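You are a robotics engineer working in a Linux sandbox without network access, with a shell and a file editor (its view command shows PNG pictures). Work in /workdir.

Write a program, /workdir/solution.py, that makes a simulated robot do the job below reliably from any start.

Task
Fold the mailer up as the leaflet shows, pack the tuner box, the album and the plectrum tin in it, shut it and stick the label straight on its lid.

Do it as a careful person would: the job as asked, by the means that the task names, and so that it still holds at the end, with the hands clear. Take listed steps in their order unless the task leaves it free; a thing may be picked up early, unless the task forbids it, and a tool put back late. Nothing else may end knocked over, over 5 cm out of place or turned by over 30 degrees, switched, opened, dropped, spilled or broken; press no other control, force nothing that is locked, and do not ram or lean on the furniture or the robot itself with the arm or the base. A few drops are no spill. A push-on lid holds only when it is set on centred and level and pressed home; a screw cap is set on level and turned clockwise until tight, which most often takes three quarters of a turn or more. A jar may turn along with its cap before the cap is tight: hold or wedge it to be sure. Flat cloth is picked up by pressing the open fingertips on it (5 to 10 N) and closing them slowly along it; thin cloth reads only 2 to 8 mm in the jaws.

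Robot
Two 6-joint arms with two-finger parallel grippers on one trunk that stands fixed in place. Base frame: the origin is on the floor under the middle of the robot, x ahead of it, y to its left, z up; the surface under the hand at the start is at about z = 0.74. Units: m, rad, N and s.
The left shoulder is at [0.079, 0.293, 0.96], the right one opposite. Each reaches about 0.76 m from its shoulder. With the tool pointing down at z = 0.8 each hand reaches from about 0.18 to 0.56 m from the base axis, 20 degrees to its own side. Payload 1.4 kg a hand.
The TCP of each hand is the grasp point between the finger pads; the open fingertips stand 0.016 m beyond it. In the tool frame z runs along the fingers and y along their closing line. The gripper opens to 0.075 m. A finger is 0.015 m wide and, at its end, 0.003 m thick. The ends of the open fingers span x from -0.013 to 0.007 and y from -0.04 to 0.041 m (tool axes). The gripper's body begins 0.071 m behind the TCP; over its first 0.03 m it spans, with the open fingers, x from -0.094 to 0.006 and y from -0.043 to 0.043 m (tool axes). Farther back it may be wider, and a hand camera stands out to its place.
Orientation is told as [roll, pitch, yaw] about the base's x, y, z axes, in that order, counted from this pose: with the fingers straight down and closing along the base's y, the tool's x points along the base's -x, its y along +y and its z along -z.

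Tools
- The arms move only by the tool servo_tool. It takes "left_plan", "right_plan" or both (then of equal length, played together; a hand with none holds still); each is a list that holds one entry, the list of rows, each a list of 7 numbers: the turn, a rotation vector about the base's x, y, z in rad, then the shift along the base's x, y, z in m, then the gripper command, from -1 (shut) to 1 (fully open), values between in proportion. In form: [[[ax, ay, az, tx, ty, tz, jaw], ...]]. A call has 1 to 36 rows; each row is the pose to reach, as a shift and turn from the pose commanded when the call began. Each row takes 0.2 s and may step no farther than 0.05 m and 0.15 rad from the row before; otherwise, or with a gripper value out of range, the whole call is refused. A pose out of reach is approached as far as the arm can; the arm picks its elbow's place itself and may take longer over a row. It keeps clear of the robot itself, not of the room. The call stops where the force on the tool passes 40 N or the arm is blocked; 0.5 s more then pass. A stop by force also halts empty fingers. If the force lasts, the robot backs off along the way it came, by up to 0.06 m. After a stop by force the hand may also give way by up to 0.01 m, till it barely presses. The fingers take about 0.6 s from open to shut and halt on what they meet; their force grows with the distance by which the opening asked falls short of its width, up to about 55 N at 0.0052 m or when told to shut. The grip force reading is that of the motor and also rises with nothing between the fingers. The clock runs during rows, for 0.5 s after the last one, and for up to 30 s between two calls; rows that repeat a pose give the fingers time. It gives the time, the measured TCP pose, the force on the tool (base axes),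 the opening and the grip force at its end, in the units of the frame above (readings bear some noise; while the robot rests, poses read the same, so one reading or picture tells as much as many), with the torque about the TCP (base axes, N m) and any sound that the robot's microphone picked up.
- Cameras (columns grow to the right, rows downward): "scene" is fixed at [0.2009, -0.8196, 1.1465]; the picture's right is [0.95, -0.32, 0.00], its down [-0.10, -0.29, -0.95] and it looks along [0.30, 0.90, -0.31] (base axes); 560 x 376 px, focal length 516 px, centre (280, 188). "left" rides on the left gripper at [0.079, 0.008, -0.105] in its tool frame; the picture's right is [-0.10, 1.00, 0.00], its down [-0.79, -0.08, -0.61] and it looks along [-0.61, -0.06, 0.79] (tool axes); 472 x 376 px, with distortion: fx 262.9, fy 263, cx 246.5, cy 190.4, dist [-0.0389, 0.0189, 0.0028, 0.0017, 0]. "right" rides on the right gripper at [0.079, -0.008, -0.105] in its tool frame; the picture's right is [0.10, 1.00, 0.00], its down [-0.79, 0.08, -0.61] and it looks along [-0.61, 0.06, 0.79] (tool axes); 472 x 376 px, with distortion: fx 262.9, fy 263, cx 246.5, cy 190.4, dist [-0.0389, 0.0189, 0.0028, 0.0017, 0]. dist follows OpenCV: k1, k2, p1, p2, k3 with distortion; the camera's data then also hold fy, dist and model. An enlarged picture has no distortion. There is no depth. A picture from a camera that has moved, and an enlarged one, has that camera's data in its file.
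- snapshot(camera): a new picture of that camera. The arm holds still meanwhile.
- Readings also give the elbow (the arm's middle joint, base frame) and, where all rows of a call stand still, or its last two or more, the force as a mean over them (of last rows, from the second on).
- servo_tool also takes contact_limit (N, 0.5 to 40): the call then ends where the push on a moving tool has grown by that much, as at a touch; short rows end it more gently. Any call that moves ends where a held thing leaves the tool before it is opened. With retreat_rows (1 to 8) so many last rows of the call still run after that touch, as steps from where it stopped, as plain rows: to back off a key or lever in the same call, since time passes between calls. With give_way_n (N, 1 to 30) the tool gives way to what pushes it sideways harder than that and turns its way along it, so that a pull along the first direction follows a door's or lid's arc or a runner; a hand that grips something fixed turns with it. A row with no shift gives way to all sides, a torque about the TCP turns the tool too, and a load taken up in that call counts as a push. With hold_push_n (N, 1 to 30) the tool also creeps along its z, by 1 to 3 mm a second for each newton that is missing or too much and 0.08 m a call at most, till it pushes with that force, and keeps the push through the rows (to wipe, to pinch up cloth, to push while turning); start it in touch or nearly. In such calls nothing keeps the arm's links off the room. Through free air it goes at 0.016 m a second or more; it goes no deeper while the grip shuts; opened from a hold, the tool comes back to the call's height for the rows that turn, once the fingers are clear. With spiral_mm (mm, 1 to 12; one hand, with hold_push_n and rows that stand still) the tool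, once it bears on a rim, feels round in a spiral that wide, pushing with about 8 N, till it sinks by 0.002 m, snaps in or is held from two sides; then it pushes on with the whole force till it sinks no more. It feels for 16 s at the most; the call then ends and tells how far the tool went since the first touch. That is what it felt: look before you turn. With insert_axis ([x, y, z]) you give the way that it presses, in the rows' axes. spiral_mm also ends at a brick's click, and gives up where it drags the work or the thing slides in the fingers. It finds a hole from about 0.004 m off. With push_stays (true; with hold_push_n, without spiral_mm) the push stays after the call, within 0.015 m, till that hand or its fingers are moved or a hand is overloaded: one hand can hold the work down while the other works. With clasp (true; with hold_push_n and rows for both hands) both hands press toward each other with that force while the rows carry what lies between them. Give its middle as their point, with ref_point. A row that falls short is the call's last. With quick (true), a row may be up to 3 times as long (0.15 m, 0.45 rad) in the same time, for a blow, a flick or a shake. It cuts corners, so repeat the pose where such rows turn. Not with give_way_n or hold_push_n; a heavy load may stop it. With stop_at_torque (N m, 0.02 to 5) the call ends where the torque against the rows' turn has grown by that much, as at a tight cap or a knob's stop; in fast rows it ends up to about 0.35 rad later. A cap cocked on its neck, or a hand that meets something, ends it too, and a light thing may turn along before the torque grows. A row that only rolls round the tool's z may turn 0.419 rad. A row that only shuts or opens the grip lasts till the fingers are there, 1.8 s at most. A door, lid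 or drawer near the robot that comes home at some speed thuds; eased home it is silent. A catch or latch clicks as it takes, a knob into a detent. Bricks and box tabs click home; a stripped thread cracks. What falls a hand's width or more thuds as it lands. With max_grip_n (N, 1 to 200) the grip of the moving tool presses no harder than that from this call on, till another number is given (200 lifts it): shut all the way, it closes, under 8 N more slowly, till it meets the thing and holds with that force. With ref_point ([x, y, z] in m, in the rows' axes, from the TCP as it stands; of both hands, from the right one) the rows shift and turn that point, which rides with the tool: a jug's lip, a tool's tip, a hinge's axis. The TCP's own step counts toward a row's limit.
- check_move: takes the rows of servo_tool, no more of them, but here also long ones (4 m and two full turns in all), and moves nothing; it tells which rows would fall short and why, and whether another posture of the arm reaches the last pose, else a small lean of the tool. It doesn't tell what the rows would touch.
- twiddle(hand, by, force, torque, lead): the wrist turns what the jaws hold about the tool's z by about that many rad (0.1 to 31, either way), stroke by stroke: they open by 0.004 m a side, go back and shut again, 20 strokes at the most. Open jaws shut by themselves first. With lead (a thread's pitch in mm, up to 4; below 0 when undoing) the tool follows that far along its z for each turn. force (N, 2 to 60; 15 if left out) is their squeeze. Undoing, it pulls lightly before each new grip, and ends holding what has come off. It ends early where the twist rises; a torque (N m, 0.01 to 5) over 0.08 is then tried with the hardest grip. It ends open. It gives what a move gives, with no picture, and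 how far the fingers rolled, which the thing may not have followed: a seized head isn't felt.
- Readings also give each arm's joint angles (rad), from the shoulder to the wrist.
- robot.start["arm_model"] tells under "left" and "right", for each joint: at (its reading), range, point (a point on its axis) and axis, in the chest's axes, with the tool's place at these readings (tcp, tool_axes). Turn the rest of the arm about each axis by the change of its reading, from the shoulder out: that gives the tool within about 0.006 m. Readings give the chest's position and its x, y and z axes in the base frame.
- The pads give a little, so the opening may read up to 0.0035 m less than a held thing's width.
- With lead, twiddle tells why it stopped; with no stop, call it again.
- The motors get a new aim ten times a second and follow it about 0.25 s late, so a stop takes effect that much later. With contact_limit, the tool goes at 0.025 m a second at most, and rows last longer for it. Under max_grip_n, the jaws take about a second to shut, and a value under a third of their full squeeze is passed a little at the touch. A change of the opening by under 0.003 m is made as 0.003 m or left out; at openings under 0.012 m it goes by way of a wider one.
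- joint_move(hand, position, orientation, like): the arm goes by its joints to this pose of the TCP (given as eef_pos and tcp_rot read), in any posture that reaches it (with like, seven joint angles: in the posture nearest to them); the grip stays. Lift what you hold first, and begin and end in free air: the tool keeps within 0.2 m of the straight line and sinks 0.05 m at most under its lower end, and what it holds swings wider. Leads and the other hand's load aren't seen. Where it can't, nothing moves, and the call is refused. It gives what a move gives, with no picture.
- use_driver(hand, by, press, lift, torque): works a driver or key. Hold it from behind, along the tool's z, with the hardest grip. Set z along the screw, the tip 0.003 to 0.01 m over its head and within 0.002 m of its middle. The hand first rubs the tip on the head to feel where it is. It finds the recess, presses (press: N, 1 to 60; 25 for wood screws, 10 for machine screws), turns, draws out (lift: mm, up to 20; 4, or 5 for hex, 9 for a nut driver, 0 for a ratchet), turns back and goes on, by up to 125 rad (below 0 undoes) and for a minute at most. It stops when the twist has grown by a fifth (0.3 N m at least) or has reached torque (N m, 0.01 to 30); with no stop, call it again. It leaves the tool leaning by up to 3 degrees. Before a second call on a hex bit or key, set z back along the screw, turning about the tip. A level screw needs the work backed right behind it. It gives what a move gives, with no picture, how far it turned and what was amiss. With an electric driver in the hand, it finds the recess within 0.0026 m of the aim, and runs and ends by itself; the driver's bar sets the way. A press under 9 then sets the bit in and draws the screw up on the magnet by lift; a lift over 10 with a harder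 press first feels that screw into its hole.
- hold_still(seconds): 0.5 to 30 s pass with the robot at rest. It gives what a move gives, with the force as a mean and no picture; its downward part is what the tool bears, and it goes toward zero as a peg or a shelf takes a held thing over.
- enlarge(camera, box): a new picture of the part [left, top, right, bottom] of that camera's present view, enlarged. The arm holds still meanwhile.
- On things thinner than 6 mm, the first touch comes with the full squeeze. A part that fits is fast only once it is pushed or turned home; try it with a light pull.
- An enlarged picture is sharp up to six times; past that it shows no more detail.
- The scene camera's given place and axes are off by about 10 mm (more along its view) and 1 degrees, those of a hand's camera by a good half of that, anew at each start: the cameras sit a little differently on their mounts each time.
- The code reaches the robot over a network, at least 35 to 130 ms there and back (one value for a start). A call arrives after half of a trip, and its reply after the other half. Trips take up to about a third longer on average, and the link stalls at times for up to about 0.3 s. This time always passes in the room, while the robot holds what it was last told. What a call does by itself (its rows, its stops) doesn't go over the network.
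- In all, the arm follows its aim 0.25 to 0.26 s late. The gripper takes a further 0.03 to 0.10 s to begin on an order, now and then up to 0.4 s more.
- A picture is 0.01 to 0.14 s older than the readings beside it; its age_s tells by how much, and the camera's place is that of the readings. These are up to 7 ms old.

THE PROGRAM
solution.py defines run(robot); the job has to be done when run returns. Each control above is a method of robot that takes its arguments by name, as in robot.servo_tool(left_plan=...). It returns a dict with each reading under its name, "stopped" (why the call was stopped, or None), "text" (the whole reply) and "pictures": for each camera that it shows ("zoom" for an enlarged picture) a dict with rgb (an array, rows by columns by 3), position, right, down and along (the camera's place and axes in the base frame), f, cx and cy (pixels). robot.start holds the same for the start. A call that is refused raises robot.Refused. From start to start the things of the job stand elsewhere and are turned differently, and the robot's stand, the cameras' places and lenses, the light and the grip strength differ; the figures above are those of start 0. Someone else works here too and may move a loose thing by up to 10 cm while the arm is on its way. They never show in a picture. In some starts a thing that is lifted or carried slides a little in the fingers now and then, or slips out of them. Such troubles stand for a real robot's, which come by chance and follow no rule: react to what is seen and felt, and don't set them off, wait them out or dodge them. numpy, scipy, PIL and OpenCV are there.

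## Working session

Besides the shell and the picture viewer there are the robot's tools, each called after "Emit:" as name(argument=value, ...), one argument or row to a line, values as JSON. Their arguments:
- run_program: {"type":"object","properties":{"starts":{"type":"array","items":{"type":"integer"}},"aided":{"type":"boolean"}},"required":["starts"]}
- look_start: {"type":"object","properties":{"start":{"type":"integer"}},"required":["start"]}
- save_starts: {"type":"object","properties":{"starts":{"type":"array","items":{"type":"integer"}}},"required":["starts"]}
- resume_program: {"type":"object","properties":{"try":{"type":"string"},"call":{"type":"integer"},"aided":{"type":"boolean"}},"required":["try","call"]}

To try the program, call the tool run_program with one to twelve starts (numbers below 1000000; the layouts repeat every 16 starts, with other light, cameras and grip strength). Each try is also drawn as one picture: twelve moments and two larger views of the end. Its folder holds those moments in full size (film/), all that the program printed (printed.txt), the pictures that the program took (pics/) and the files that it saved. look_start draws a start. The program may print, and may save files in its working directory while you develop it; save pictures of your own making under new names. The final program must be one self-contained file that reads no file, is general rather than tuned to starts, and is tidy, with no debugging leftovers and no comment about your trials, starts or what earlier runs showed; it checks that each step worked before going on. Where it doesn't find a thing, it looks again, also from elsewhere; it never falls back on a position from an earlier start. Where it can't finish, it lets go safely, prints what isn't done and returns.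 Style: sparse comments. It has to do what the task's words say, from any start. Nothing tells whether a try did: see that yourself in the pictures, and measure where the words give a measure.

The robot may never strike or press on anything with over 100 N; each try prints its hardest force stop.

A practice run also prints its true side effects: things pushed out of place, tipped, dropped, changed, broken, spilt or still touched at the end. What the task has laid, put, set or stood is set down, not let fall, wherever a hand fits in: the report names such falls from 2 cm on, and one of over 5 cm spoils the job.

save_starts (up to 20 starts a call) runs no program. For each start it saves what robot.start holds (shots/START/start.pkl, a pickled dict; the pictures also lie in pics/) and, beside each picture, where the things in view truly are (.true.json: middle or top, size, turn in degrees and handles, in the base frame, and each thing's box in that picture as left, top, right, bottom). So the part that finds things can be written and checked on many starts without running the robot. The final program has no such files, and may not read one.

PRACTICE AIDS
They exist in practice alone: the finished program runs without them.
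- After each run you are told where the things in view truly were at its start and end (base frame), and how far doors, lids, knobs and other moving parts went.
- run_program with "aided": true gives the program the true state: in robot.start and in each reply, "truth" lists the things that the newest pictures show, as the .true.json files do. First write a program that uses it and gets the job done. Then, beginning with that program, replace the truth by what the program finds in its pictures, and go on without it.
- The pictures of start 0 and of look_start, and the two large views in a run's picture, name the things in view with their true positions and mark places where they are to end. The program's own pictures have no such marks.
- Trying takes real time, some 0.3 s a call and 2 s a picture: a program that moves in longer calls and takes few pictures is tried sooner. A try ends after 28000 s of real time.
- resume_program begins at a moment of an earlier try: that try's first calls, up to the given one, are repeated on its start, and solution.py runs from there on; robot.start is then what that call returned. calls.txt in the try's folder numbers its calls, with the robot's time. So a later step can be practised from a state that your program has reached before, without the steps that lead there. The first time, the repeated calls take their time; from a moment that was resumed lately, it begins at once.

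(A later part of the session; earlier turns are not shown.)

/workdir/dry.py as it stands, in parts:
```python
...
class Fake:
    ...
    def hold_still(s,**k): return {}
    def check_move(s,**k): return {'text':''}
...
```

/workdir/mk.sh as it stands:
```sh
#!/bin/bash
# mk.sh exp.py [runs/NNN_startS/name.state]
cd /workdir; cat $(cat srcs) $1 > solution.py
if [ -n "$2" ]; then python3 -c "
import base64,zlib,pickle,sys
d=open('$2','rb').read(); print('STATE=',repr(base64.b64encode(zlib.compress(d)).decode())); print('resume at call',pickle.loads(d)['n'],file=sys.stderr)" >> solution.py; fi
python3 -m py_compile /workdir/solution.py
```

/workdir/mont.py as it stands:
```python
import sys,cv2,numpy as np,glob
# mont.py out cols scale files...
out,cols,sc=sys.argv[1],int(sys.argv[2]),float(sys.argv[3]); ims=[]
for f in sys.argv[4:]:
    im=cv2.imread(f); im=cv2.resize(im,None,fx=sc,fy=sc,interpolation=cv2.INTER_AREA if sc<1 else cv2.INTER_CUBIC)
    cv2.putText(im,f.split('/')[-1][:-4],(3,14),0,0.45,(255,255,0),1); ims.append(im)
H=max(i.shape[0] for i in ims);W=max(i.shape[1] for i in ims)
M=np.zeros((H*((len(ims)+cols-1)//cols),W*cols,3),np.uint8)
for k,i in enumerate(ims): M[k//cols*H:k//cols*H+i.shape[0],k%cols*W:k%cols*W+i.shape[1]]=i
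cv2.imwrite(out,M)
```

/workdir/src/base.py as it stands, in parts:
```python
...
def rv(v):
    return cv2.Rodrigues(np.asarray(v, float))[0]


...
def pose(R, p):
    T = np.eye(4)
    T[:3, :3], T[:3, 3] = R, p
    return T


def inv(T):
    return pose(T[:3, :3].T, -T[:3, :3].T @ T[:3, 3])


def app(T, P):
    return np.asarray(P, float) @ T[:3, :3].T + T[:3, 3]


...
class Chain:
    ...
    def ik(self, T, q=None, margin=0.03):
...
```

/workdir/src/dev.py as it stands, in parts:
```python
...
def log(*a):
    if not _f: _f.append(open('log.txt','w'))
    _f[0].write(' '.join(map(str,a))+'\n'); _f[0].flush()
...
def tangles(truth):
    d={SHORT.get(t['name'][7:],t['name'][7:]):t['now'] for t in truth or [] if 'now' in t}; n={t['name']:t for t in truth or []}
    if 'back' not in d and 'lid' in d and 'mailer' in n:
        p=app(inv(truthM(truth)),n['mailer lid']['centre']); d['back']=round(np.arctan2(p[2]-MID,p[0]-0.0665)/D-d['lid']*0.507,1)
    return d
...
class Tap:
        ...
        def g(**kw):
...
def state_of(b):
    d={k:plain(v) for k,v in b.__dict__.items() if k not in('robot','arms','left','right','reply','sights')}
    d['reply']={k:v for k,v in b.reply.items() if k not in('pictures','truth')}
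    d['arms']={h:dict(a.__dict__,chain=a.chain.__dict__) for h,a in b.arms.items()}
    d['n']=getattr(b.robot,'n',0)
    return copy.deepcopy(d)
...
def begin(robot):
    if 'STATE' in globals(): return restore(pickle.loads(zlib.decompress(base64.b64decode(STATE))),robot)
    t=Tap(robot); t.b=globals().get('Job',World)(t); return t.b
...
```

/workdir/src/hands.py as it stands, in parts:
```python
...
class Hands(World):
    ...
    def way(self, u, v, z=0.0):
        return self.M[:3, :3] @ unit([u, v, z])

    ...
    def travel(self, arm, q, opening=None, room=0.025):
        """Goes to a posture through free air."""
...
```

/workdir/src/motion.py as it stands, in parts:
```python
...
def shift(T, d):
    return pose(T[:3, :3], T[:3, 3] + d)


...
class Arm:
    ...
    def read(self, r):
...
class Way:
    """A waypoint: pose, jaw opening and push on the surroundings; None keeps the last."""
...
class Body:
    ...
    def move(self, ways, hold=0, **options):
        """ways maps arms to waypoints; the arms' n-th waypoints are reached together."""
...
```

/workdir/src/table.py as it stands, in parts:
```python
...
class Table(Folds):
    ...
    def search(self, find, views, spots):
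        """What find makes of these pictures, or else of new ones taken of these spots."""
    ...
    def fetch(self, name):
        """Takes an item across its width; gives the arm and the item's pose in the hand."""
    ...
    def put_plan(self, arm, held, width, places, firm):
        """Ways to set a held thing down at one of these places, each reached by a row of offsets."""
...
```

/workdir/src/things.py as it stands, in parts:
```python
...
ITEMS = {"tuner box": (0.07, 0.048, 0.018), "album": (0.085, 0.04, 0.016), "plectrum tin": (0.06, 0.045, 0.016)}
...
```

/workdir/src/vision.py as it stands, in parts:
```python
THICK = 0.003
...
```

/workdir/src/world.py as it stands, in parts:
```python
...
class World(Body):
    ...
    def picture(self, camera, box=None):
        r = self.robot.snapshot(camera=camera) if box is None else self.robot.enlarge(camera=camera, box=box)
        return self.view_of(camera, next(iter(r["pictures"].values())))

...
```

View /tmp/m.png

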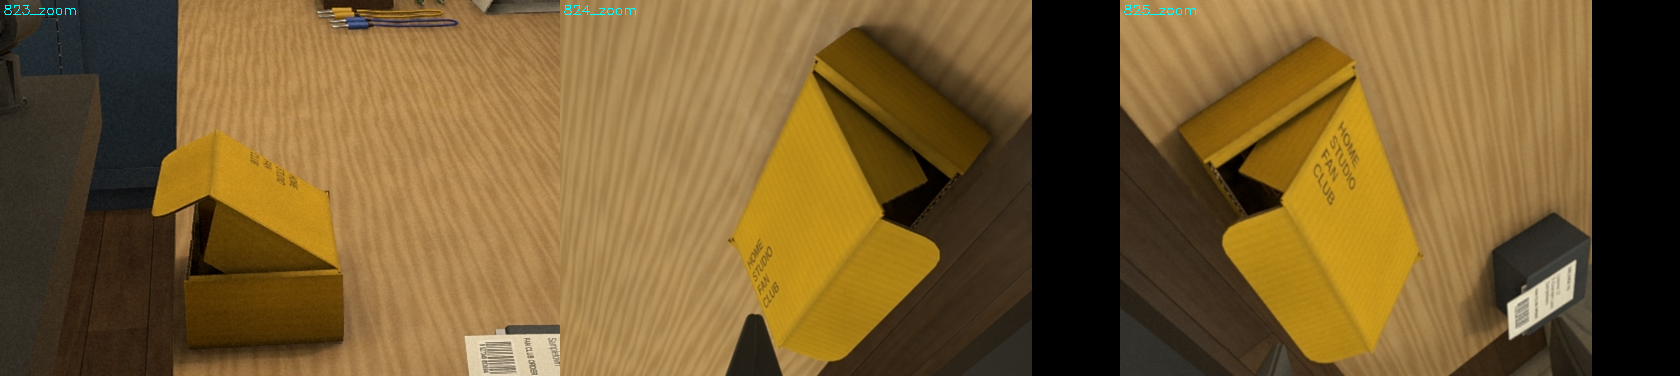

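```bash
cd /workdir && python3 - <<'E'
import re
for r,a,b in (('078_start3',520,560),):
  for l in open('/workdir/runs/%s/trace.txt'%r):
    n,s=l.split()[:2]
    if a<=int(n)<=b:
        t=re.sub(r'\s+',' ',l[:l.index('{')]).replace('[ ','[').replace('. ',' ').replace('.]',']'); t=re.sub(r'push \[0 0 0\] ','',t); t=re.sub(r'(\d)\.\d\b',r'\1',t); print(t)
E
sed -n '/== 10/,$p' runs/078_start3/log.txt | cut -c1-170 | head -30; sed -n 1,60p src/vision.py | grep -n -A32 "^def build\|^PANELS\|^THICK" | head -70
```

```text
520 l goal [212 240 11 ] at [212 238 10 ] cmd [209 245 -1] F [-1 -0 -0] w 0.0655 q [4 65 52 62 70 -89] 
521 l goal [212 240 11 ] at [203 240 2] cmd [228 246 23] F [4 0 -0] w 0.0655 q [4 65 54 62 71 -89] 
522 l goal [212 240 11 ] at [208 240 4 ] cmd [247 245 41] F [-0 -0 -1] w 0.0655 q [4 64 54 61 71 -89] 
523 l goal [212 240 -2 ] at [214 240 0] cmd [221 246 -13] F [0 0 0] w 0.0655 q [4 65 53 59 71 -89] 
524 l goal [214 240 2] at [209 240 0] cmd [231 240 28] F [0 -0 -0] w 0.0655 q [4 65 54 60 71 -89] 
525 l goal [214 240 2] at [208 240 3] cmd [231 240 28] F [-1 0 0] w 0.0392 q [4 65 53 61 71 -89] 
526 l goal [214 240 42] at [209 240 33] cmd [230 240 71 ] F [0 0 -1] w 0.0392 q [4 64 48 68 71 -89] 
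527 l goal [-2 200 91] at [-6 202 90] cmd [14 197 102] F [2 0 -1] w 0.0392 q [14 11 122 43 71 -77] 
528 l goal [-2 -35 91] at [-3 -33 89] cmd [5 -42 92] F [-1 3 -0] w 0.0392 q [47 32 92 41 76 -43] 
529 l goal [-2 -35 36] at [15 -52 52] cmd [4 -41 27] F [1 -0 2] w 0.0392 q [48 36 96 28 77 -42] 
530 l goal [-2 -35 33] at [2 -39 33] cmd [4 -41 24] F [1 0 0] w 0.0392 q [48 38 97 29 77 -42] 
531 l goal [-2 -35 33] at [-4 -33 32] cmd [1 -40 46 ] F [0 -1 -1] w 0.0392 q [47 38 97 31 76 -42] 
532 l goal [-2 -35 33] at [-5 -32 32 ] cmd [19 -58 58] F [-0 0 -2] w 0.0392 q [47 38 97 31 76 -42] 
533 l goal [-2 -35 33] at [-2 -36 33] cmd [17 -65 60] F [-0 0 -0] w 0.0392 q [47 38 97 31 76 -42] 
534 l goal [-2 -35 20] at [-3 -38 26] cmd [-1 -46 12] F [0 -0 4] w 0.0392 q [48 39 97 29 76 -42] 
535 l goal [-3 -38 26] at [-3 -38 25 ] cmd [8 -49 34] F [-1 1 0] w 0.0522 q [48 39 97 29 76 -42] 
536 l goal [-2 -35 91] at [-2 -35 89] cmd [11 -48 118 ] F [0 0 -1] w 0.0522 q [47 33 92 41 76 -43] 
538 l goal [-54 213 380] at [-58 212 383] cmd [-54 218 403] F [-1 -0 -1] w 0.0522 q [18 -24 91 82 76 -85] 
542 l goal [-106 296 51] at [-113 294 50] cmd [-97 300 46] F [0 -0 1] w 0.0713 q [-4 -0 147 41 75 -111 ] 
543 l goal [-106 296 51] at [-103 297 53] cmd [-67 298 64] F [-0 -1 -0] w 0.0713 q [-5 -1 147 40 75 -112] 
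544 l goal [-106 296 51] at [-108 295 53] cmd [-94 294 55] F [-2 -0 0] w 0.0713 q [-5 -0 147 41 75 -111] 
546 l goal [-112 297 51] at [-117 294 54] cmd [-106 294 57] F [2 -0 -0] w 0.0713 q [-5 -2 148 42 75 -112] 
547 l goal [-112 297 11] at [-117 296 9] cmd [-105 298 5] F [-0 0 1] w 0.0713 q [-5 9 151 29 75 -112] 
548 l goal [-112 297 11] at [-112 297 11] cmd [-78 302 20] F [-0 -0 -1] w 0.0713 q [-5 8 150 29 76 -113] 
549 l goal [-112 297 -1] at [-117 297 1] cmd [-106 298 -7] F [-1 0 12] w 0.0713 q [-5 11 151 27 76 -113] 
550 l goal [-117 297 3] at [-112 298 7] cmd [-97 298 13] F [1 0 -0] w 0.0713 q [-5 9 151 27 76 -113] 
551 l goal [-117 297 3] at [-111 297 8 ] cmd [-97 298 13] F [1 0 -0] w 0.0443 q [-5 9 151 27 76 -113] 
552 l goal [-117 297 43] at [-112 298 46] cmd [-95 298 56] F [0 -0 -1] w 0.0443 q [-5 -0 148 39 76 -113] 
553 l goal [-2 201 96] at [-5 202 93] cmd [18 196 98] F [-1 1 -0] w 0.0443 q [15 13 118 46 74 -76] 
554 l goal [-2 47 96 ] at [-3 50 94] cmd [11 37 97] F [-2 2 0] w 0.0443 q [39 24 104 43 76 -52 ] 
555 l goal [-2 47 23 ] at [33 23 45] cmd [3 42 14] F [1 0 4] w 0.0443 q [39 30 109 21 77 -50] 
556 l goal [-2 47 20 ] at [0 45 17] cmd [3 42 11] F [-0 0 0] w 0.0443 q [39 32 111 25 77 -50] 
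557 l goal [-2 47 20 ] at [-3 48 17] cmd [-0 37 30] F [3 -1 -2] w 0.0443 q [39 32 111 26 77 -51 ] 
558 l goal [-2 47 20 ] at [-6 49 17] cmd [-0 36 33] F [3 -1 -1] w 0.0443 q [39 32 111 27 76 -51] 
559 l goal [-2 47 20 ] at [-6 49 17] cmd [20 19 45] F [-0 0 -1] w 0.0443 q [39 32 111 27 76 -51] 
560 l goal [-2 47 7 ] at [-3 45 9] cmd [-0 36 -0] F [0 0 4] w 0.0443 q [39 33 112 24 76 -51] 
== 10 lock the right side | call 467 t 1003 | (0.347 0.012 -4)
     item tuner box 0.99791527 0.86
  !! call 481 stopped: stopped in row 10 (left hand): the held thing left the tool; the commanded pose is now the measured one
     item tuner box 0.9862865 0.52
     item tuner box 1.0027992 0.85
     item tuner box 1.1166451 0.86
  look 515 3 share 0.68 moved [ 4. -2.] 2.3 err [3.3 0.5] 0.3 
== 11 pack the tuner box | call 515 t 1092 | (0.351 0.010 -2) tuner [ -2 -41  12] 89/0
     item album 1.0534074 0.63
     item album 1.056011 0.76
  look 541 3 share 0.68 moved [ 0. -0.] 0.2 err [2.8 0.5] 0.5 
== 12 pack the album | call 541 t 1135 | (0.352 0.010 -2) tuner [ -2 -41  12] -90/0 album [  0 -37  29] -90/0
     item plectrum tin 1.1062739 0.62
     item plectrum tin 0.09093116 0.22
     item plectrum tin 0.044569038 0.11
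     item plectrum tin 0.066267096 0.09
     item plectrum tin 0.0 0.0
     item plectrum tin 0.0 0.0
     item plectrum tin 0.0246654 0.07
     item plectrum tin 0.0 0.0
  FAILED: the plectrum tin was not found
  look 595 3 share 0.74 moved [ 8. -3.] -3.5 err [3.  0.7] -0.1 
     item plectrum tin 0.065897584 0.1
     item plectrum tin 0.0 0.0
     item plectrum tin 0.0 0.0
     item plectrum tin 0.046829063 0.04
     item plectrum tin 0.0 0.0
  FAILED: the plectrum tin was not found
  look 625 3 share 0.74 moved [ 0. -0.] -0.0 err [3.3 0.4] -0.1 
     item plectrum tin 0.055074975 0.07
3:THICK = 0.003
4-MID = THICK / 2
5-TABLE = 0.74
6-
7-
8-def mirrored(half):
9-    return half + [(u, -v) for u, v in half[::-1]]
10-
11-
12-def blank_panels():
13-    """name: (parent, hinge point, hinge axis, outline) of the flat blank, in mm; u runs to the lid, v left."""
14-    P = {
15-        "floor": (None, (0, 0), (1, 0), mirrored([(-66.5, 108), (66.5, 108)])),
16-        "front": ("floor", (-66.5, 0), (0, 1), mirrored([(-119, 3), (-123, 9), (-129, 10.5), (-129, 105), (-66.5, 105)])),
17-        "back": ("floor", (66.5, 0), (0, -1), mirrored([(66.5, 105), (129.5, 105)])),
18-        "lid": ("back", (129.5, 0), (0, -1), mirrored([(129.5, 97), (259, 97)])),
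19-        "tuck": ("lid", (259, 0), (0, -1), mirrored([(259, 92), (301, 91.5), (308.5, 89.5), (314, 84), (316, 77)])),
20-    }
21-    ear = [(68.5, 105), (68.5, 160), (71, 165), (76, 167), (107, 167), (125.5, 144), (127.5, 105)]
22-    wing = [(132.5, 97), (137, 112), (149, 127), (165, 140), (185, 150), (233, 150), (251, 97)]
23-    for s, n in ((1, "l"), (-1, "r")):
24-        def side(points, k=1):
25-            return [(k * u, s * v) for u, v in points]
26-        P["outer_" + n] = ("floor", (0, 108 * s), (s, 0), side([(-66.5, 108), (-66.5, 171.2), (66.5, 171.2), (66.5, 108)]))
27-        P["top_" + n] = ("outer_" + n, (0, 171.2 * s), (s, 0), side([(-63, 171.2), (-63, 178), (63, 178), (63, 171.2)]))
28-        P["inner_" + n] = ("top_" + n, (0, 178 * s), (s, 0), side([(-62, 178), (-60.5, 240), (60.5, 240), (62, 178)]))
29-        P["fear_" + n] = ("front", (-98, 105 * s), (s, 0), side(ear, -1))
30-        P["bear_" + n] = ("back", (98, 105 * s), (s, 0), side(ear))
31-        P["wing_" + n] = ("lid", (193, 97 * s), (s, 0), side(wing))
32-    return {n: (p, np.array([*h, MID * 1000]) / 1000, unit([*a, 0]), np.array(o) / 1000) for n, (p, h, a, o) in P.items()}
33-
34-
35:PANELS = blank_panels()
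36-SLOTS = [np.array([(a * 19.3, b * 99.5), (a * 47.7, b * 99.5), (a * 47.7, b * 104), (a * 19.3, b * 104)]) / 1000
37-         for a in (-1, 1) for b in (-1, 1)]
38-
39-
40-def panel_poses(angles):
41-    out = {}
42-    for n, (parent, point, axis, _) in PANELS.items():
43-        out[n] = np.eye(4) if parent is None else out[parent] @ turn(axis, point, angles.get(n, 0.0))
44-    return out
45-
46-
47-def inside(poly, pts):
48-    a, b = poly[:, None], np.roll(poly, -1, 0)[:, None]
49-    x, y = pts[None, :, 0], pts[None, :, 1]
50-    cross = (a[..., 1] > y) != (b[..., 1] > y)
51-    at = a[..., 0] + (y - a[..., 1]) * (b[..., 0] - a[..., 0]) / (b[..., 1] - a[..., 1] + 1e-12)
52-    return (cross & (x < at)).sum(0) % 2 == 1
53-
54-
55-def rim_points(step=0.005):
56-    """Points round each panel: panel, place, direction along the rim, direction away from the card, cut or crease."""
57-    rows = []
58-    for n, poly, sense in [(n, p[3], 1) for n, p in PANELS.items()] + [("floor", s, -1) for s in SLOTS]:
59-        for a, b in zip(poly, np.roll(poly, -1, 0)):
60-            t = unit(b - a)
```

```bash
cd /workdir && cat > scan.py <<'E'
import re,glob,sys,numpy as np
def rows(d):
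    for l in open(d+'/trace.txt'):
        n,s=l.split()[:2]; g=[np.array(list(map(float,x.split()))) for x in re.findall(r'\[([^]]*)\]',l[:l.index('{')])]
        yield int(n),s,*g[:6],float(re.search(r' w ([\d.]+)',l)[1])
if __name__=='__main__':
  for d in sorted(glob.glob('runs/07[78]_*')):
    last={}; o=[]
    for n,s,goal,at,cmd,push,F,q,w in rows(d):
        if s in last and not push.any() and not last[s][1].any():
            e=at-goal; step=goal-last[s][0]
            if np.linalg.norm(e)>17 and np.linalg.norm(step)>15: o.append('%d%s step %s err %s q %s w%.0f'%(n,s,step.round().astype(int),e.round().astype(int),q.round().astype(int),w*1000))
        last[s]=goal,push
    print(d); print('\n'.join('   '+re.sub(r'\s+',' ',x) for x in o))
E
python3 scan.py
```

```text
runs/077_start0
   255r step [-11 -16 36] err [-17 -9 -15] q [ 47 30 112 26 80 -62] w0
runs/077_start12

runs/077_start2

runs/077_start3

runs/078_start11

runs/078_start12

runs/078_start3
   235l step [21 34 1] err [-20 1 -5] q [ 34 32 110 36 91 18] w2
   529l step [ 0 0 -55] err [ 17 -17 16] q [ 48 37 96 29 77 -42] w39
   555l step [ 0 0 -73] err [ 36 -24 23] q [ 39 30 110 22 77 -51] w44
runs/078_start5
   249r step [ 2 -4 46] err [-14 -8 -10] q [ 51 30 109 28 81 -62] w0
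```

```bash
cd /workdir && cat > exp/e90.py <<'E'

def run(robot):
    b=begin(robot); name='plectrum tin'; v=0.046; level=0
    arm,held=b.fetch(name)
    T=b.M@pose(rv(Z*arm.side*np.pi/2),[-0.002,v,THICK+level]); over=(0.085-level)*Z
    plan=b.put_plan(arm,held,ITEMS[name][1],[(T,[over+b.way(0,1)*(0.2*arm.side-v),over])],25)
    b.move({arm:Way(shift(arm.goal,0.04*Z),speed=0.015)}); b.travel(arm,plan.Q[0],0.0,0.035)
    b.move({arm:[Way(T,speed=0.02) for T in plan.poses[:-1]]})
    def show(tag):
        f=lambda T:(app(inv(b.M),T[:3,3])*1000).round()
        log(b.robot.n,tag,'t',b.robot.time,'err',f(arm.at)-f(arm.goal),'dq',((arm.q-arm.q_goal)/D).round(1),'F',arm.force,'w',arm.width)
    for dz,speed in ((0.045,0.012),(0.03,0.012),(0.03,0.006),(0.012,0.006),(0.012,0.012)):
        show('top')
        b.move({arm:Way(shift(plan.poses[-1],dz*Z),speed=speed)}); show((dz,speed))
        if speed==0.012: log(b.reply['text'][:300].replace('\n',' | '))
        for _ in range(2):
            b.reply=b.robot.hold_still(seconds=0.5); arm.read(b.reply); show('  hold')
        b.move({arm:Way(plan.poses[-2],speed=speed)})
E
./mk.sh exp/e90.py runs/078_start3/s12.state
```

```text
resume at call 541
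```

Emit:
resume_program(
  try="078_start3",
  call=541,
  aided=true,
)

```text
start 3: the program ran to its end; ended at 1194 s after 35 calls; force stops 1, the hardest at 40 N; side effects: ml picks is still touched; picture: runs/079_start3/film.png
truly, at the start (base frame, m): mailer middle [0.364, -0.008, 0.741], turned -90.0 degrees; tuner box middle [0.432, 0.293, 0.749], turned 22.0 degrees; mailer inside top [0.368, -0.008, 0.743], turned -90.0 degrees; album middle [0.573, 0.24, 0.748], turned 86.0 degrees; plectrum tin middle [0.256, 0.31, 0.748], turned -111.0 degrees; label middle [0.484, -0.266, 0.815], turned -97.0 degrees; mailer front wall middle [0.266, -0.007, 0.741], turned to 0.0 degrees (shut 90.0, open 0.0); mailer right front ear middle [0.266, -0.142, 0.741], turned to -0.0 degrees (shut 90.0, open 0.0); mailer left inner wall middle [0.365, 0.201, 0.741], turned to 0.0 degrees (shut 90.0, open 0.0); mailer right outer wall middle [0.362, -0.148, 0.741], turned to 0.0 degrees (shut 90.0, open 0.0); mailer left wall top middle [0.365, 0.167, 0.741], turned to 0.0 degrees (shut 90.0, open 0.0); mailer right wall top middle [0.362, -0.183, 0.741], turned to 0.0 degrees (shut 90.0, open 0.0); mailer left outer wall middle [0.365, 0.132, 0.741], turned to 0.0 degrees (shut 90.0, open 0.0); mailer left front ear middle [0.268, 0.128, 0.741], turned to -0.0 degrees (shut 90.0, open 0.0); mailer right inner wall middle [0.362, -0.217, 0.741], turned to 0.0 degrees (shut 90.0, open 0.0); mailer back wall middle [0.462, -0.009, 0.741], turned to -0.0 degrees (shut 90.0, open 0.0)
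truly, at the end (base frame, m): mailer middle [0.366, 0.001, 0.741], turned -99.0 degrees; tuner box middle [0.357, -0.04, 0.752], turned -100.0 degrees; mailer inside top [0.37, 0.0, 0.743], turned -99.0 degrees; album middle [0.36, -0.037, 0.769], turned 80.0 degrees; plectrum tin middle [0.351, 0.06, 0.836], turned -97.0 degrees; label middle [0.484, -0.266, 0.815], turned -97.0 degrees; mailer left wall top middle [0.382, 0.105, 0.805], turned to 80.3 degrees (shut 90.0, open 0.0); mailer left inner wall middle [0.381, 0.101, 0.775], turned to 99.0 degrees (shut 90.0, open 0.0); mailer left outer wall middle [0.382, 0.108, 0.773], turned to 89.6 degrees (shut 90.0, open 0.0); mailer front wall middle [0.3, 0.011, 0.773], turned to 89.9 degrees (shut 90.0, open 0.0); mailer lid middle [0.435, -0.01, 0.869], turned to -1.5 degrees (shut 90.0, open 0.0); mailer left lid wing middle [0.454, 0.109, 0.871], turned to -1.4 degrees (shut 90.0, open 0.0); mailer back wall middle [0.432, -0.01, 0.773], turned to 89.1 degrees (shut 90.0, open 0.0); mailer tuck flap middle [0.44, -0.011, 0.962], turned to -1.3 degrees (shut 90.0, open 0.0); mailer right wall top middle [0.349, -0.103, 0.805], turned to 80.0 degrees (shut 90.0, open 0.0); mailer right inner wall middle [0.35, -0.099, 0.775], turned to 99.2 degrees (shut 90.0, open 0.0)
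truly, parts that move: mailer front wall turns from 90 (shut) to 0 (open) degrees: 0 at the start, 0 to 147.1 on the way, 89.9 at the end; mailer right front ear turns from 90 (shut) to 0 (open) degrees: -0 at the start, -26.1 to 151.6 on the way, 89.6 at the end; mailer left inner wall turns from 90 (shut) to 0 (open) degrees: 0 at the start, 0 to 107.9 on the way, 99 at the end; mailer right outer wall turns from 90 (shut) to 0 (open) degrees: 0 at the start, 0 to 90.4 on the way, 89.6 at the end; mailer left wall top turns from 90 (shut) to 0 (open) degrees: 0 at the start, 0 to 98.1 on the way, 80.3 at the end; mailer right wall top turns from 90 (shut) to 0 (open) degrees: 0 at the start, 0 to 98.2 on the way, 80 at the end; mailer left outer wall turns from 90 (shut) to 0 (open) degrees: 0 at the start, 0 to 90.4 on the way, 89.6 at the end; mailer left front ear turns from 90 (shut) to 0 (open) degrees: -0 at the start, -26.1 to 143.3 on the way, 89.6 at the end
```

```bash
cd /workdir && cut -c1-330 runs/079_start3/log.txt | sed 's/  */ /g'; cat runs/079_start3/printed.txt | tail -3
```

```text
 item plectrum tin 1.108989 0.62
556 top t 1161.5 err [-2. 3. -3.] dq [ 0.1 0. 0.7 -0.3 0.3 -0.3] F [-1.4 1.9 0. ] w 0.045
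557 (0.045, 0.012) t 1162.9 err [14. -8. 13.] dq [-0.2 -1.4 -0.9 -1.5 0.2 0.3] F [-0.7 -0.9 1.3] w 0.045
time_s: 1162.9 | left_eef_pos: [0.3636, 0.0426, 0.8301] | left_tcp_rot: [0.077, -0.363, -1.637] | left_ft_force: [-0.7, -0.9, 1.3] | left_wrist_torque: [-0.07, -0.04, -0.05] | left_width: 0.045 | left_grip_force: 21.1 | left_joint angles: [0.686, 0.461, 0.0, 1.868, 0.532, 1.325, -0.902] | left_elbow: [0.1659, 0.213
558 hold t 1164.0 err [16. -9. 12.] dq [-0.2 -1.4 -0.8 -2. 0.2 0.2] F [-0.7 0.8 1.2] w 0.045
559 hold t 1165.1 err [17. -9. 12.] dq [-0.2 -1.4 -0.6 -2.5 0.4 0.3] F [0.4 0.6 1.8] w 0.045
560 top t 1166.5 err [-1. 1. -2.] dq [ 0. 0.2 0.3 -0.4 -0. 0. ] F [-0.6 -0.3 -0.6] w 0.045
561 (0.03, 0.012) t 1168.1 err [ 28. -19. 22.] dq [-0.2 -2. -1.5 -3.9 0.2 0.2] F [0.1 0.2 1.4] w 0.045
time_s: 1168.1 | left_eef_pos: [0.3767, 0.0319, 0.8244] | left_tcp_rot: [0.135, -0.4, -1.66] | left_ft_force: [0.1, 0.2, 1.4] | left_wrist_torque: [-0.12, -0.11, -0.02] | left_width: 0.045 | left_grip_force: 21.0 | left_joint angles: [0.686, 0.483, 0.0, 1.873, 0.442, 1.325, -0.904] | left_elbow: [0.17, 0.2099, 1.19
562 hold t 1169.2 err [ 31. -20. 21.] dq [-0.2 -1.9 -1.4 -4.7 0.3 0.3] F [-0.2 -0.2 1.3] w 0.045
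563 hold t 1170.3 err [ 31. -21. 21.] dq [-0.2 -1.9 -1.4 -4.8 0.4 0.3] F [0. 1.3 2.2] w 0.045
564 top t 1171.9 err [ 1. -1. -1.] dq [ 0. 0.5 -0.5 0.1 -0.2 -0.3] F [ 0.1 -0.4 -0.6] w 0.045
565 (0.03, 0.006) t 1174.5 err [ 27. -18. 21.] dq [-0.1 -2.1 -1.4 -3.5 0.3 0.2] F [0.1 1.2 2.2] w 0.045
566 hold t 1175.7 err [ 28. -18. 21.] dq [-0.2 -2. -1.3 -4. 0.2 0.2] F [-0.4 -0.4 1.9] w 0.045
567 hold t 1176.8 err [ 28. -19. 20.] dq [-0.2 -2. -1.4 -4. 0.2 0.2] F [0.3 0.2 2.4] w 0.045
568 top t 1179.4 err [-3. 0. -4.] dq [ 0.1 0.8 -0.3 0.4 -0.4 -0.6] F [ 0.5 -0.2 -2.2] w 0.045
569 (0.012, 0.006) t 1182.6 err [ 3. 1. -8.] dq [-0.3 1.2 0.1 -1.7 0.1 0.2] F [0.6 1.3 0. ] w 0.045
570 hold t 1183.7 err [ 2. 2. -8.] dq [-0.3 1.2 0.2 -1.4 0.1 0. ] F [ 1.1 -0.6 -0.4] w 0.045
571 hold t 1184.8 err [ 2. 2. -8.] dq [-0.3 1.2 0.1 -1.3 0.2 0.1] F [ 0.5 -0.6 -0.4] w 0.045
572 top t 1188.0 err [-3. 3. -3.] dq [-0.2 0.3 0.1 0.4 -0.2 -0.3] F [ 0.6 -0.7 -2.2] w 0.045
573 (0.012, 0.012) t 1190.0 err [-3. 5. -2.] dq [-0.1 0. 0.3 0.7 0.2 0.1] F [ 0.4 -0.5 0.3] w 0.045
time_s: 1190.0 | left_eef_pos: [0.3474, 0.0555, 0.781] | left_tcp_rot: [0.005, -0.312, -1.618] | left_ft_force: [0.4, -0.5, 0.3] | left_wrist_torque: [-0.02, 0.03, -0.08] | left_width: 0.045 | left_grip_force: 20.4 | left_joint angles: [0.686, 0.56, 0.0, 1.93, 0.457, 1.325, -0.906] | left_elbow: [0.1839, 0.1978, 1.
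574 hold t 1191.2 err [-1. 3. -2.] dq [-0.1 0. 0.4 0. 0.3 0.1] F [ 0.3 -0.8 0.7] w 0.045
575 hold t 1192.3 err [-1. 3. -2.] dq [-0. 0.1 0.3 0. 0.3 0.1] F [ 0.2 0.6 -0.6] w 0.045
```

```bash
cd /workdir && python3 - <<'E'
s=open('exp/e90.py').read()
s=s[:s.index('    for dz,speed in')]+'''    show('top'); b.picture('scene')
    b.move({arm:Way(shift(plan.poses[-1],0.03*Z),speed=0.012)}); show('stuck'); log(b.reply['text'])
    b.picture('scene'); b.picture('right'); b.picture('left')
    log('cmd q',(arm.chain.ik(arm.cmd,arm.q)[0]/D).round(1),'q',(arm.q_motor/D).round(1)); log(tangles(b.robot.truth))
    log(b.robot.check_move(left_plan=[[[0,0,0,0,0,-0.002,-1]]])['text'])
'''
open('exp/e91.py','w').write(s)
E
./mk.sh exp/e91.py runs/078_start3/s12.state
```

```text
resume at call 541
```

Emit:
resume_program(
  try="078_start3",
  call=541,
  aided=true,
)

```text
start 3: the program crashed; ended at 1161 s after 14 calls; force stops 0; side effects: ml picks is still touched; picture: runs/080_start3/film.png
truly, at the start (base frame, m): mailer middle [0.364, -0.008, 0.741], turned -90.0 degrees; tuner box middle [0.432, 0.293, 0.749], turned 22.0 degrees; mailer inside top [0.368, -0.008, 0.743], turned -90.0 degrees; album middle [0.573, 0.24, 0.748], turned 86.0 degrees; plectrum tin middle [0.256, 0.31, 0.748], turned -111.0 degrees; label middle [0.484, -0.266, 0.815], turned -97.0 degrees; mailer front wall middle [0.266, -0.007, 0.741], turned to 0.0 degrees (shut 90.0, open 0.0); mailer right front ear middle [0.266, -0.142, 0.741], turned to -0.0 degrees (shut 90.0, open 0.0); mailer left inner wall middle [0.365, 0.201, 0.741], turned to 0.0 degrees (shut 90.0, open 0.0); mailer right outer wall middle [0.362, -0.148, 0.741], turned to 0.0 degrees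 (shut 90.0, open 0.0); mailer left wall top middle [0.365, 0.167, 0.741], turned to 0.0 degrees (shut 90.0, open 0.0); mailer right wall top middle [0.362, -0.183, 0.741], turned to 0.0 degrees (shut 90.0, open 0.0); mailer left outer wall middle [0.365, 0.132, 0.741], turned to 0.0 degrees (shut 90.0, open 0.0); mailer left front ear middle [0.268, 0.128, 0.741], turned to -0.0 degrees (shut 90.0, open 0.0); mailer right inner wall middle [0.362, -0.217, 0.741], turned to 0.0 degrees (shut 90.0, open 0.0); mailer back wall middle [0.462, -0.009, 0.741], turned to -0.0 degrees (shut 90.0, open 0.0)
truly, at the end (base frame, m): mailer middle [0.352, 0.01, 0.741], turned -92.0 degrees; tuner box middle [0.349, -0.031, 0.752], turned -92.0 degrees; mailer inside top [0.356, 0.009, 0.743], turned -92.0 degrees; album middle [0.351, -0.027, 0.769], turned 88.0 degrees; plectrum tin middle [0.352, 0.061, 0.837], turned -95.0 degrees; label middle [0.484, -0.266, 0.815], turned -97.0 degrees; mailer left wall top middle [0.355, 0.115, 0.805], turned to 80.2 degrees (shut 90.0, open 0.0); mailer left inner wall middle [0.355, 0.111, 0.775], turned to 99.0 degrees (shut 90.0, open 0.0); mailer lid middle [0.422, 0.007, 0.869], turned to -1.1 degrees (shut 90.0, open 0.0); mailer left outer wall middle [0.356, 0.118, 0.773], turned to 89.6 degrees (shut 90.0, open 0.0); mailer left lid wing middle [0.427, 0.128, 0.871], turned to -1.5 degrees (shut 90.0, open 0.0); mailer front wall middle [0.285, 0.012, 0.773], turned to 89.9 degrees (shut 90.0, open 0.0); mailer back wall middle [0.419, 0.007, 0.773], turned to 88.9 degrees (shut 90.0, open 0.0); mailer tuck flap middle [0.426, 0.007, 0.962], turned to -1.0 degrees (shut 90.0, open 0.0); mailer right wall top middle [0.348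, -0.096, 0.805], turned to 80.0 degrees (shut 90.0, open 0.0); mailer right inner wall middle [0.348, -0.092, 0.775], turned to 99.3 degrees (shut 90.0, open 0.0)
truly, parts that move: mailer front wall turns from 90 (shut) to 0 (open) degrees: 0 at the start, 0 to 89.9 on the way, 89.9 at the end; mailer right front ear turns from 90 (shut) to 0 (open) degrees: -0 at the start, -0 to 89.6 on the way, 89.6 at the end; mailer left inner wall turns from 90 (shut) to 0 (open) degrees: 0 at the start, 0 to 99 on the way, 99 at the end; mailer right outer wall turns from 90 (shut) to 0 (open) degrees: 0 at the start, 0 to 89.6 on the way, 89.6 at the end; mailer left wall top turns from 90 (shut) to 0 (open) degrees: 0 at the start, 0 to 80.2 on the way, 80.2 at the end; mailer right wall top turns from 90 (shut) to 0 (open) degrees: 0 at the start, 0 to 80 on the way, 80 at the end; mailer left outer wall turns from 90 (shut) to 0 (open) degrees: 0 at the start, 0 to 89.6 on the way, 89.6 at the end; mailer left front ear turns from 90 (shut) to 0 (open) degrees: -0 at the start, -0 to -0 on the way, -0 at the end
Traceback (most recent call last):
  File "solution.py", line 2585, in run
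    show('top'); b.picture('scene')
                 ~~~~~~~~~^^^^^^^^^
  File "solution.py", line 2499, in _picture
    v=_pic(b,*a); t=b.robot.truth if hasattr(b.robot,'n') else None
  File "solution.py", line 1152, in picture
    r = self.robot.snapshot(camera=camera) if box is None else self.robot.enlarge(camera=camera, box=box)
        ~~~~~~~~~~~~~~~~~~~^^^^^^^^^^^^^^^
  File "solution.py", line 2415, in g
    pickle.dump(dict(n=s.n,kw=kw,pic=next(iter(r['pictures'].values())),truth=r.get('truth'),state=state_of(s.b) if s.b else None),open('shot%04d.pkl'%s.n,'wb'))
    ~~~~~~~~~~~^^^^^^^^^^^^^^^^^^^^^^^^^^^^^^^^^^^^^^^^^^^^^^^^^^^^^^^^^^^^^^^^^^^^^^^^^^^^^^^^^^^^^^^^^^^^^^^^^^^^^^^^^^^^^^^^^^^^^^^^^^^^^^^^^^^^^^^^^^^^^^^^^^
_pickle.PicklingError: Can't pickle <class '<run_path>.Arm'>: import of module '<run_path>' failed
```

```bash
cd /workdir && cut -c1-330 runs/080_start3/log.txt | sed 's/  */ /g' | grep -v "^right_\|^chest"; python3 mont.py /tmp/m.png 2 1.4 $(ls runs/080_start3/pics/*.png | tail -4)
```

```text
 item plectrum tin 1.1088607 0.62
554 top t 1160.5 err [-3. 4. -2.] dq [-0. -0.2 0.7 0.2 0.4 -0.2] F [-1.8 1.3 -0.4] w 0.0446
```

View /tmp/m.png

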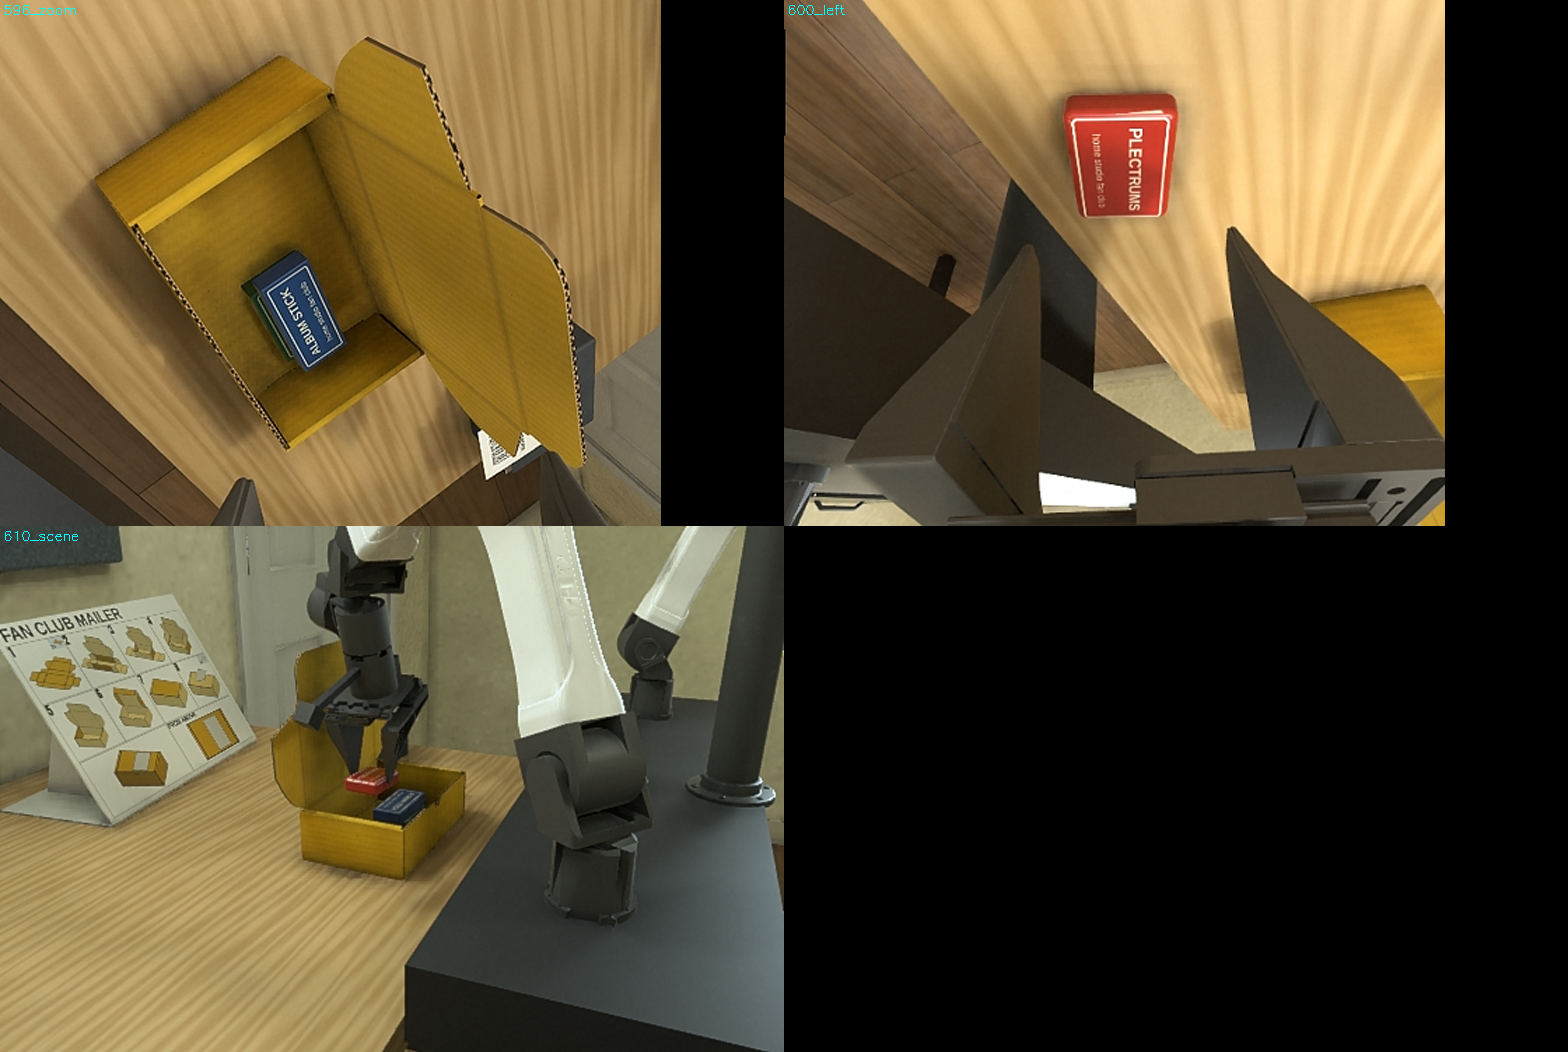

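```bash
cd /workdir && sed -i "s/if k not in('robot','arms','left','right','reply','sights')}/if k not in('robot','arms','left','right','reply','sights','carrier')}/" src/dev.py && ./mk.sh exp/e91.py runs/078_start3/s12.state
```

```text
resume at call 541
```

Emit:
resume_program(
  try="078_start3",
  call=541,
  aided=true,
)

```text
start 3: the program ran to its end; ended at 1165 s after 21 calls; force stops 0; side effects: ml picks is still touched; ml box flap is still touched; picture: runs/081_start3/film.png
truly, at the start (base frame, m): mailer middle [0.364, -0.008, 0.741], turned -90.0 degrees; tuner box middle [0.432, 0.293, 0.749], turned 22.0 degrees; mailer inside top [0.368, -0.008, 0.743], turned -90.0 degrees; album middle [0.573, 0.24, 0.748], turned 86.0 degrees; plectrum tin middle [0.256, 0.31, 0.748], turned -111.0 degrees; label middle [0.484, -0.266, 0.815], turned -97.0 degrees; mailer front wall middle [0.266, -0.007, 0.741], turned to 0.0 degrees (shut 90.0, open 0.0); mailer right front ear middle [0.266, -0.142, 0.741], turned to -0.0 degrees (shut 90.0, open 0.0); mailer left inner wall middle [0.365, 0.201, 0.741], turned to 0.0 degrees (shut 90.0, open 0.0); mailer right outer wall middle [0.362, -0.148, 0.741], turned to 0.0 degrees (shut 90.0, open 0.0); mailer left wall top middle [0.365, 0.167, 0.741], turned to 0.0 degrees (shut 90.0, open 0.0); mailer right wall top middle [0.362, -0.183, 0.741], turned to 0.0 degrees (shut 90.0, open 0.0); mailer left outer wall middle [0.365, 0.132, 0.741], turned to 0.0 degrees (shut 90.0, open 0.0); mailer left front ear middle [0.268, 0.128, 0.741], turned to -0.0 degrees (shut 90.0, open 0.0); mailer right inner wall middle [0.362, -0.217, 0.741], turned to 0.0 degrees (shut 90.0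, open 0.0); mailer back wall middle [0.462, -0.009, 0.741], turned to -0.0 degrees (shut 90.0, open 0.0)
truly, at the end (base frame, m): mailer middle [0.354, 0.005, 0.742], turned -93.0 degrees; tuner box middle [0.35, -0.037, 0.753], turned -94.0 degrees; mailer inside top [0.358, 0.005, 0.744], turned -93.0 degrees; album middle [0.353, -0.033, 0.77], turned 86.0 degrees; plectrum tin middle [0.386, 0.037, 0.806], turned -96.0 degrees; label middle [0.484, -0.266, 0.815], turned -97.0 degrees; mailer back wall middle [0.422, 0.001, 0.773], turned to 88.9 degrees (shut 90.0, open 0.0); mailer left wall top middle [0.361, 0.11, 0.806], turned to 80.2 degrees (shut 90.0, open 0.0); mailer lid middle [0.428, 0.001, 0.869], turned to -2.8 degrees (shut 90.0, open 0.0); mailer left inner wall middle [0.36, 0.106, 0.775], turned to 99.0 degrees (shut 90.0, open 0.0); mailer left back ear middle [0.398, 0.108, 0.773], turned to 89.6 degrees (shut 90.0, open 0.0); mailer left outer wall middle [0.361, 0.113, 0.774], turned to 89.6 degrees (shut 90.0, open 0.0); mailer left lid wing middle [0.435, 0.121, 0.871], turned to -1.5 degrees (shut 90.0, open 0.0); mailer front wall middle [0.288, 0.008, 0.774], turned to 89.9 degrees (shut 90.0, open 0.0); mailer right wall top middle [0.35, -0.1, 0.806], turned to 80.0 degrees (shut 90.0, open 0.0); mailer right inner wall middle [0.349, -0.097, 0.775], turned to 99.3 degrees (shut 90.0, open 0.0)
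truly, parts that move: mailer front wall turns from 90 (shut) to 0 (open) degrees: 0 at the start, 0 to 89.9 on the way, 89.9 at the end; mailer right front ear turns from 90 (shut) to 0 (open) degrees: -0 at the start, -0 to 89.6 on the way, 89.6 at the end; mailer left inner wall turns from 90 (shut) to 0 (open) degrees: 0 at the start, 0 to 99 on the way, 99 at the end; mailer right outer wall turns from 90 (shut) to 0 (open) degrees: 0 at the start, 0 to 89.6 on the way, 89.6 at the end; mailer left wall top turns from 90 (shut) to 0 (open) degrees: 0 at the start, 0 to 80.2 on the way, 80.2 at the end; mailer right wall top turns from 90 (shut) to 0 (open) degrees: 0 at the start, 0 to 80 on the way, 80 at the end; mailer left outer wall turns from 90 (shut) to 0 (open) degrees: 0 at the start, 0 to 89.6 on the way, 89.6 at the end; mailer left front ear turns from 90 (shut) to 0 (open) degrees: -0 at the start, -0 to -0 on the way, -0 at the end
```

```bash
cd /workdir && cut -c1-330 runs/081_start3/log.txt | sed 's/  */ /g' | grep -v "^right_\|^chest"; python3 mont.py /tmp/m.png 2 1.2 $(ls runs/081_start3/pics/*.png | tail -4)
```

```text
 item plectrum tin 1.1088607 0.62
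556 top t 1162.2 err [-2. 2. -3.] dq [ 0.1 0.2 0.6 -0.5 0.2 -0.2] F [-1.2 1.8 0. ] w 0.0454
558 stuck t 1164.1 err [ 29. -19. 23.] dq [-0.2 -2.3 -1.3 -4. 0.3 0.3] F [-0.7 -0.8 1.8] w 0.0454
time_s: 1164.1
left_eef_pos: [0.3768, 0.0312, 0.8247]
left_tcp_rot: [0.138, -0.405, -1.66]
left_ft_force: [-0.7, -0.8, 1.8]
left_wrist_torque: [-0.11, -0.1, -0.05]
left_width: 0.0454
left_grip_force: 21.6
left_joint angles: [0.686, 0.48, 0.0, 1.878, 0.431, 1.323, -0.901]
left_elbow: [0.1699, 0.21, 1.1938]
left joints allow a turn about the tool's z of: [1.047, -3.142]
the left forearm leant on something, up to 10 N
stops so far: 1, the hardest at 40 N
cmd q [ 39.9 31.3 110.1 27.5 76.7 -50.8] q [ 39.3 27.5 107.6 24.8 75.8 -51.6]
{'back': 88.9, 'top_l': 80.2, 'lid': -2.8, 'inner_l': 99.0, 'bear_l': 89.6, 'outer_l': 89.6, 'wing_l': -1.5, 'front': 89.9, 'top_r': 80.0, 'inner_r': 99.3}
every row is in reach
```

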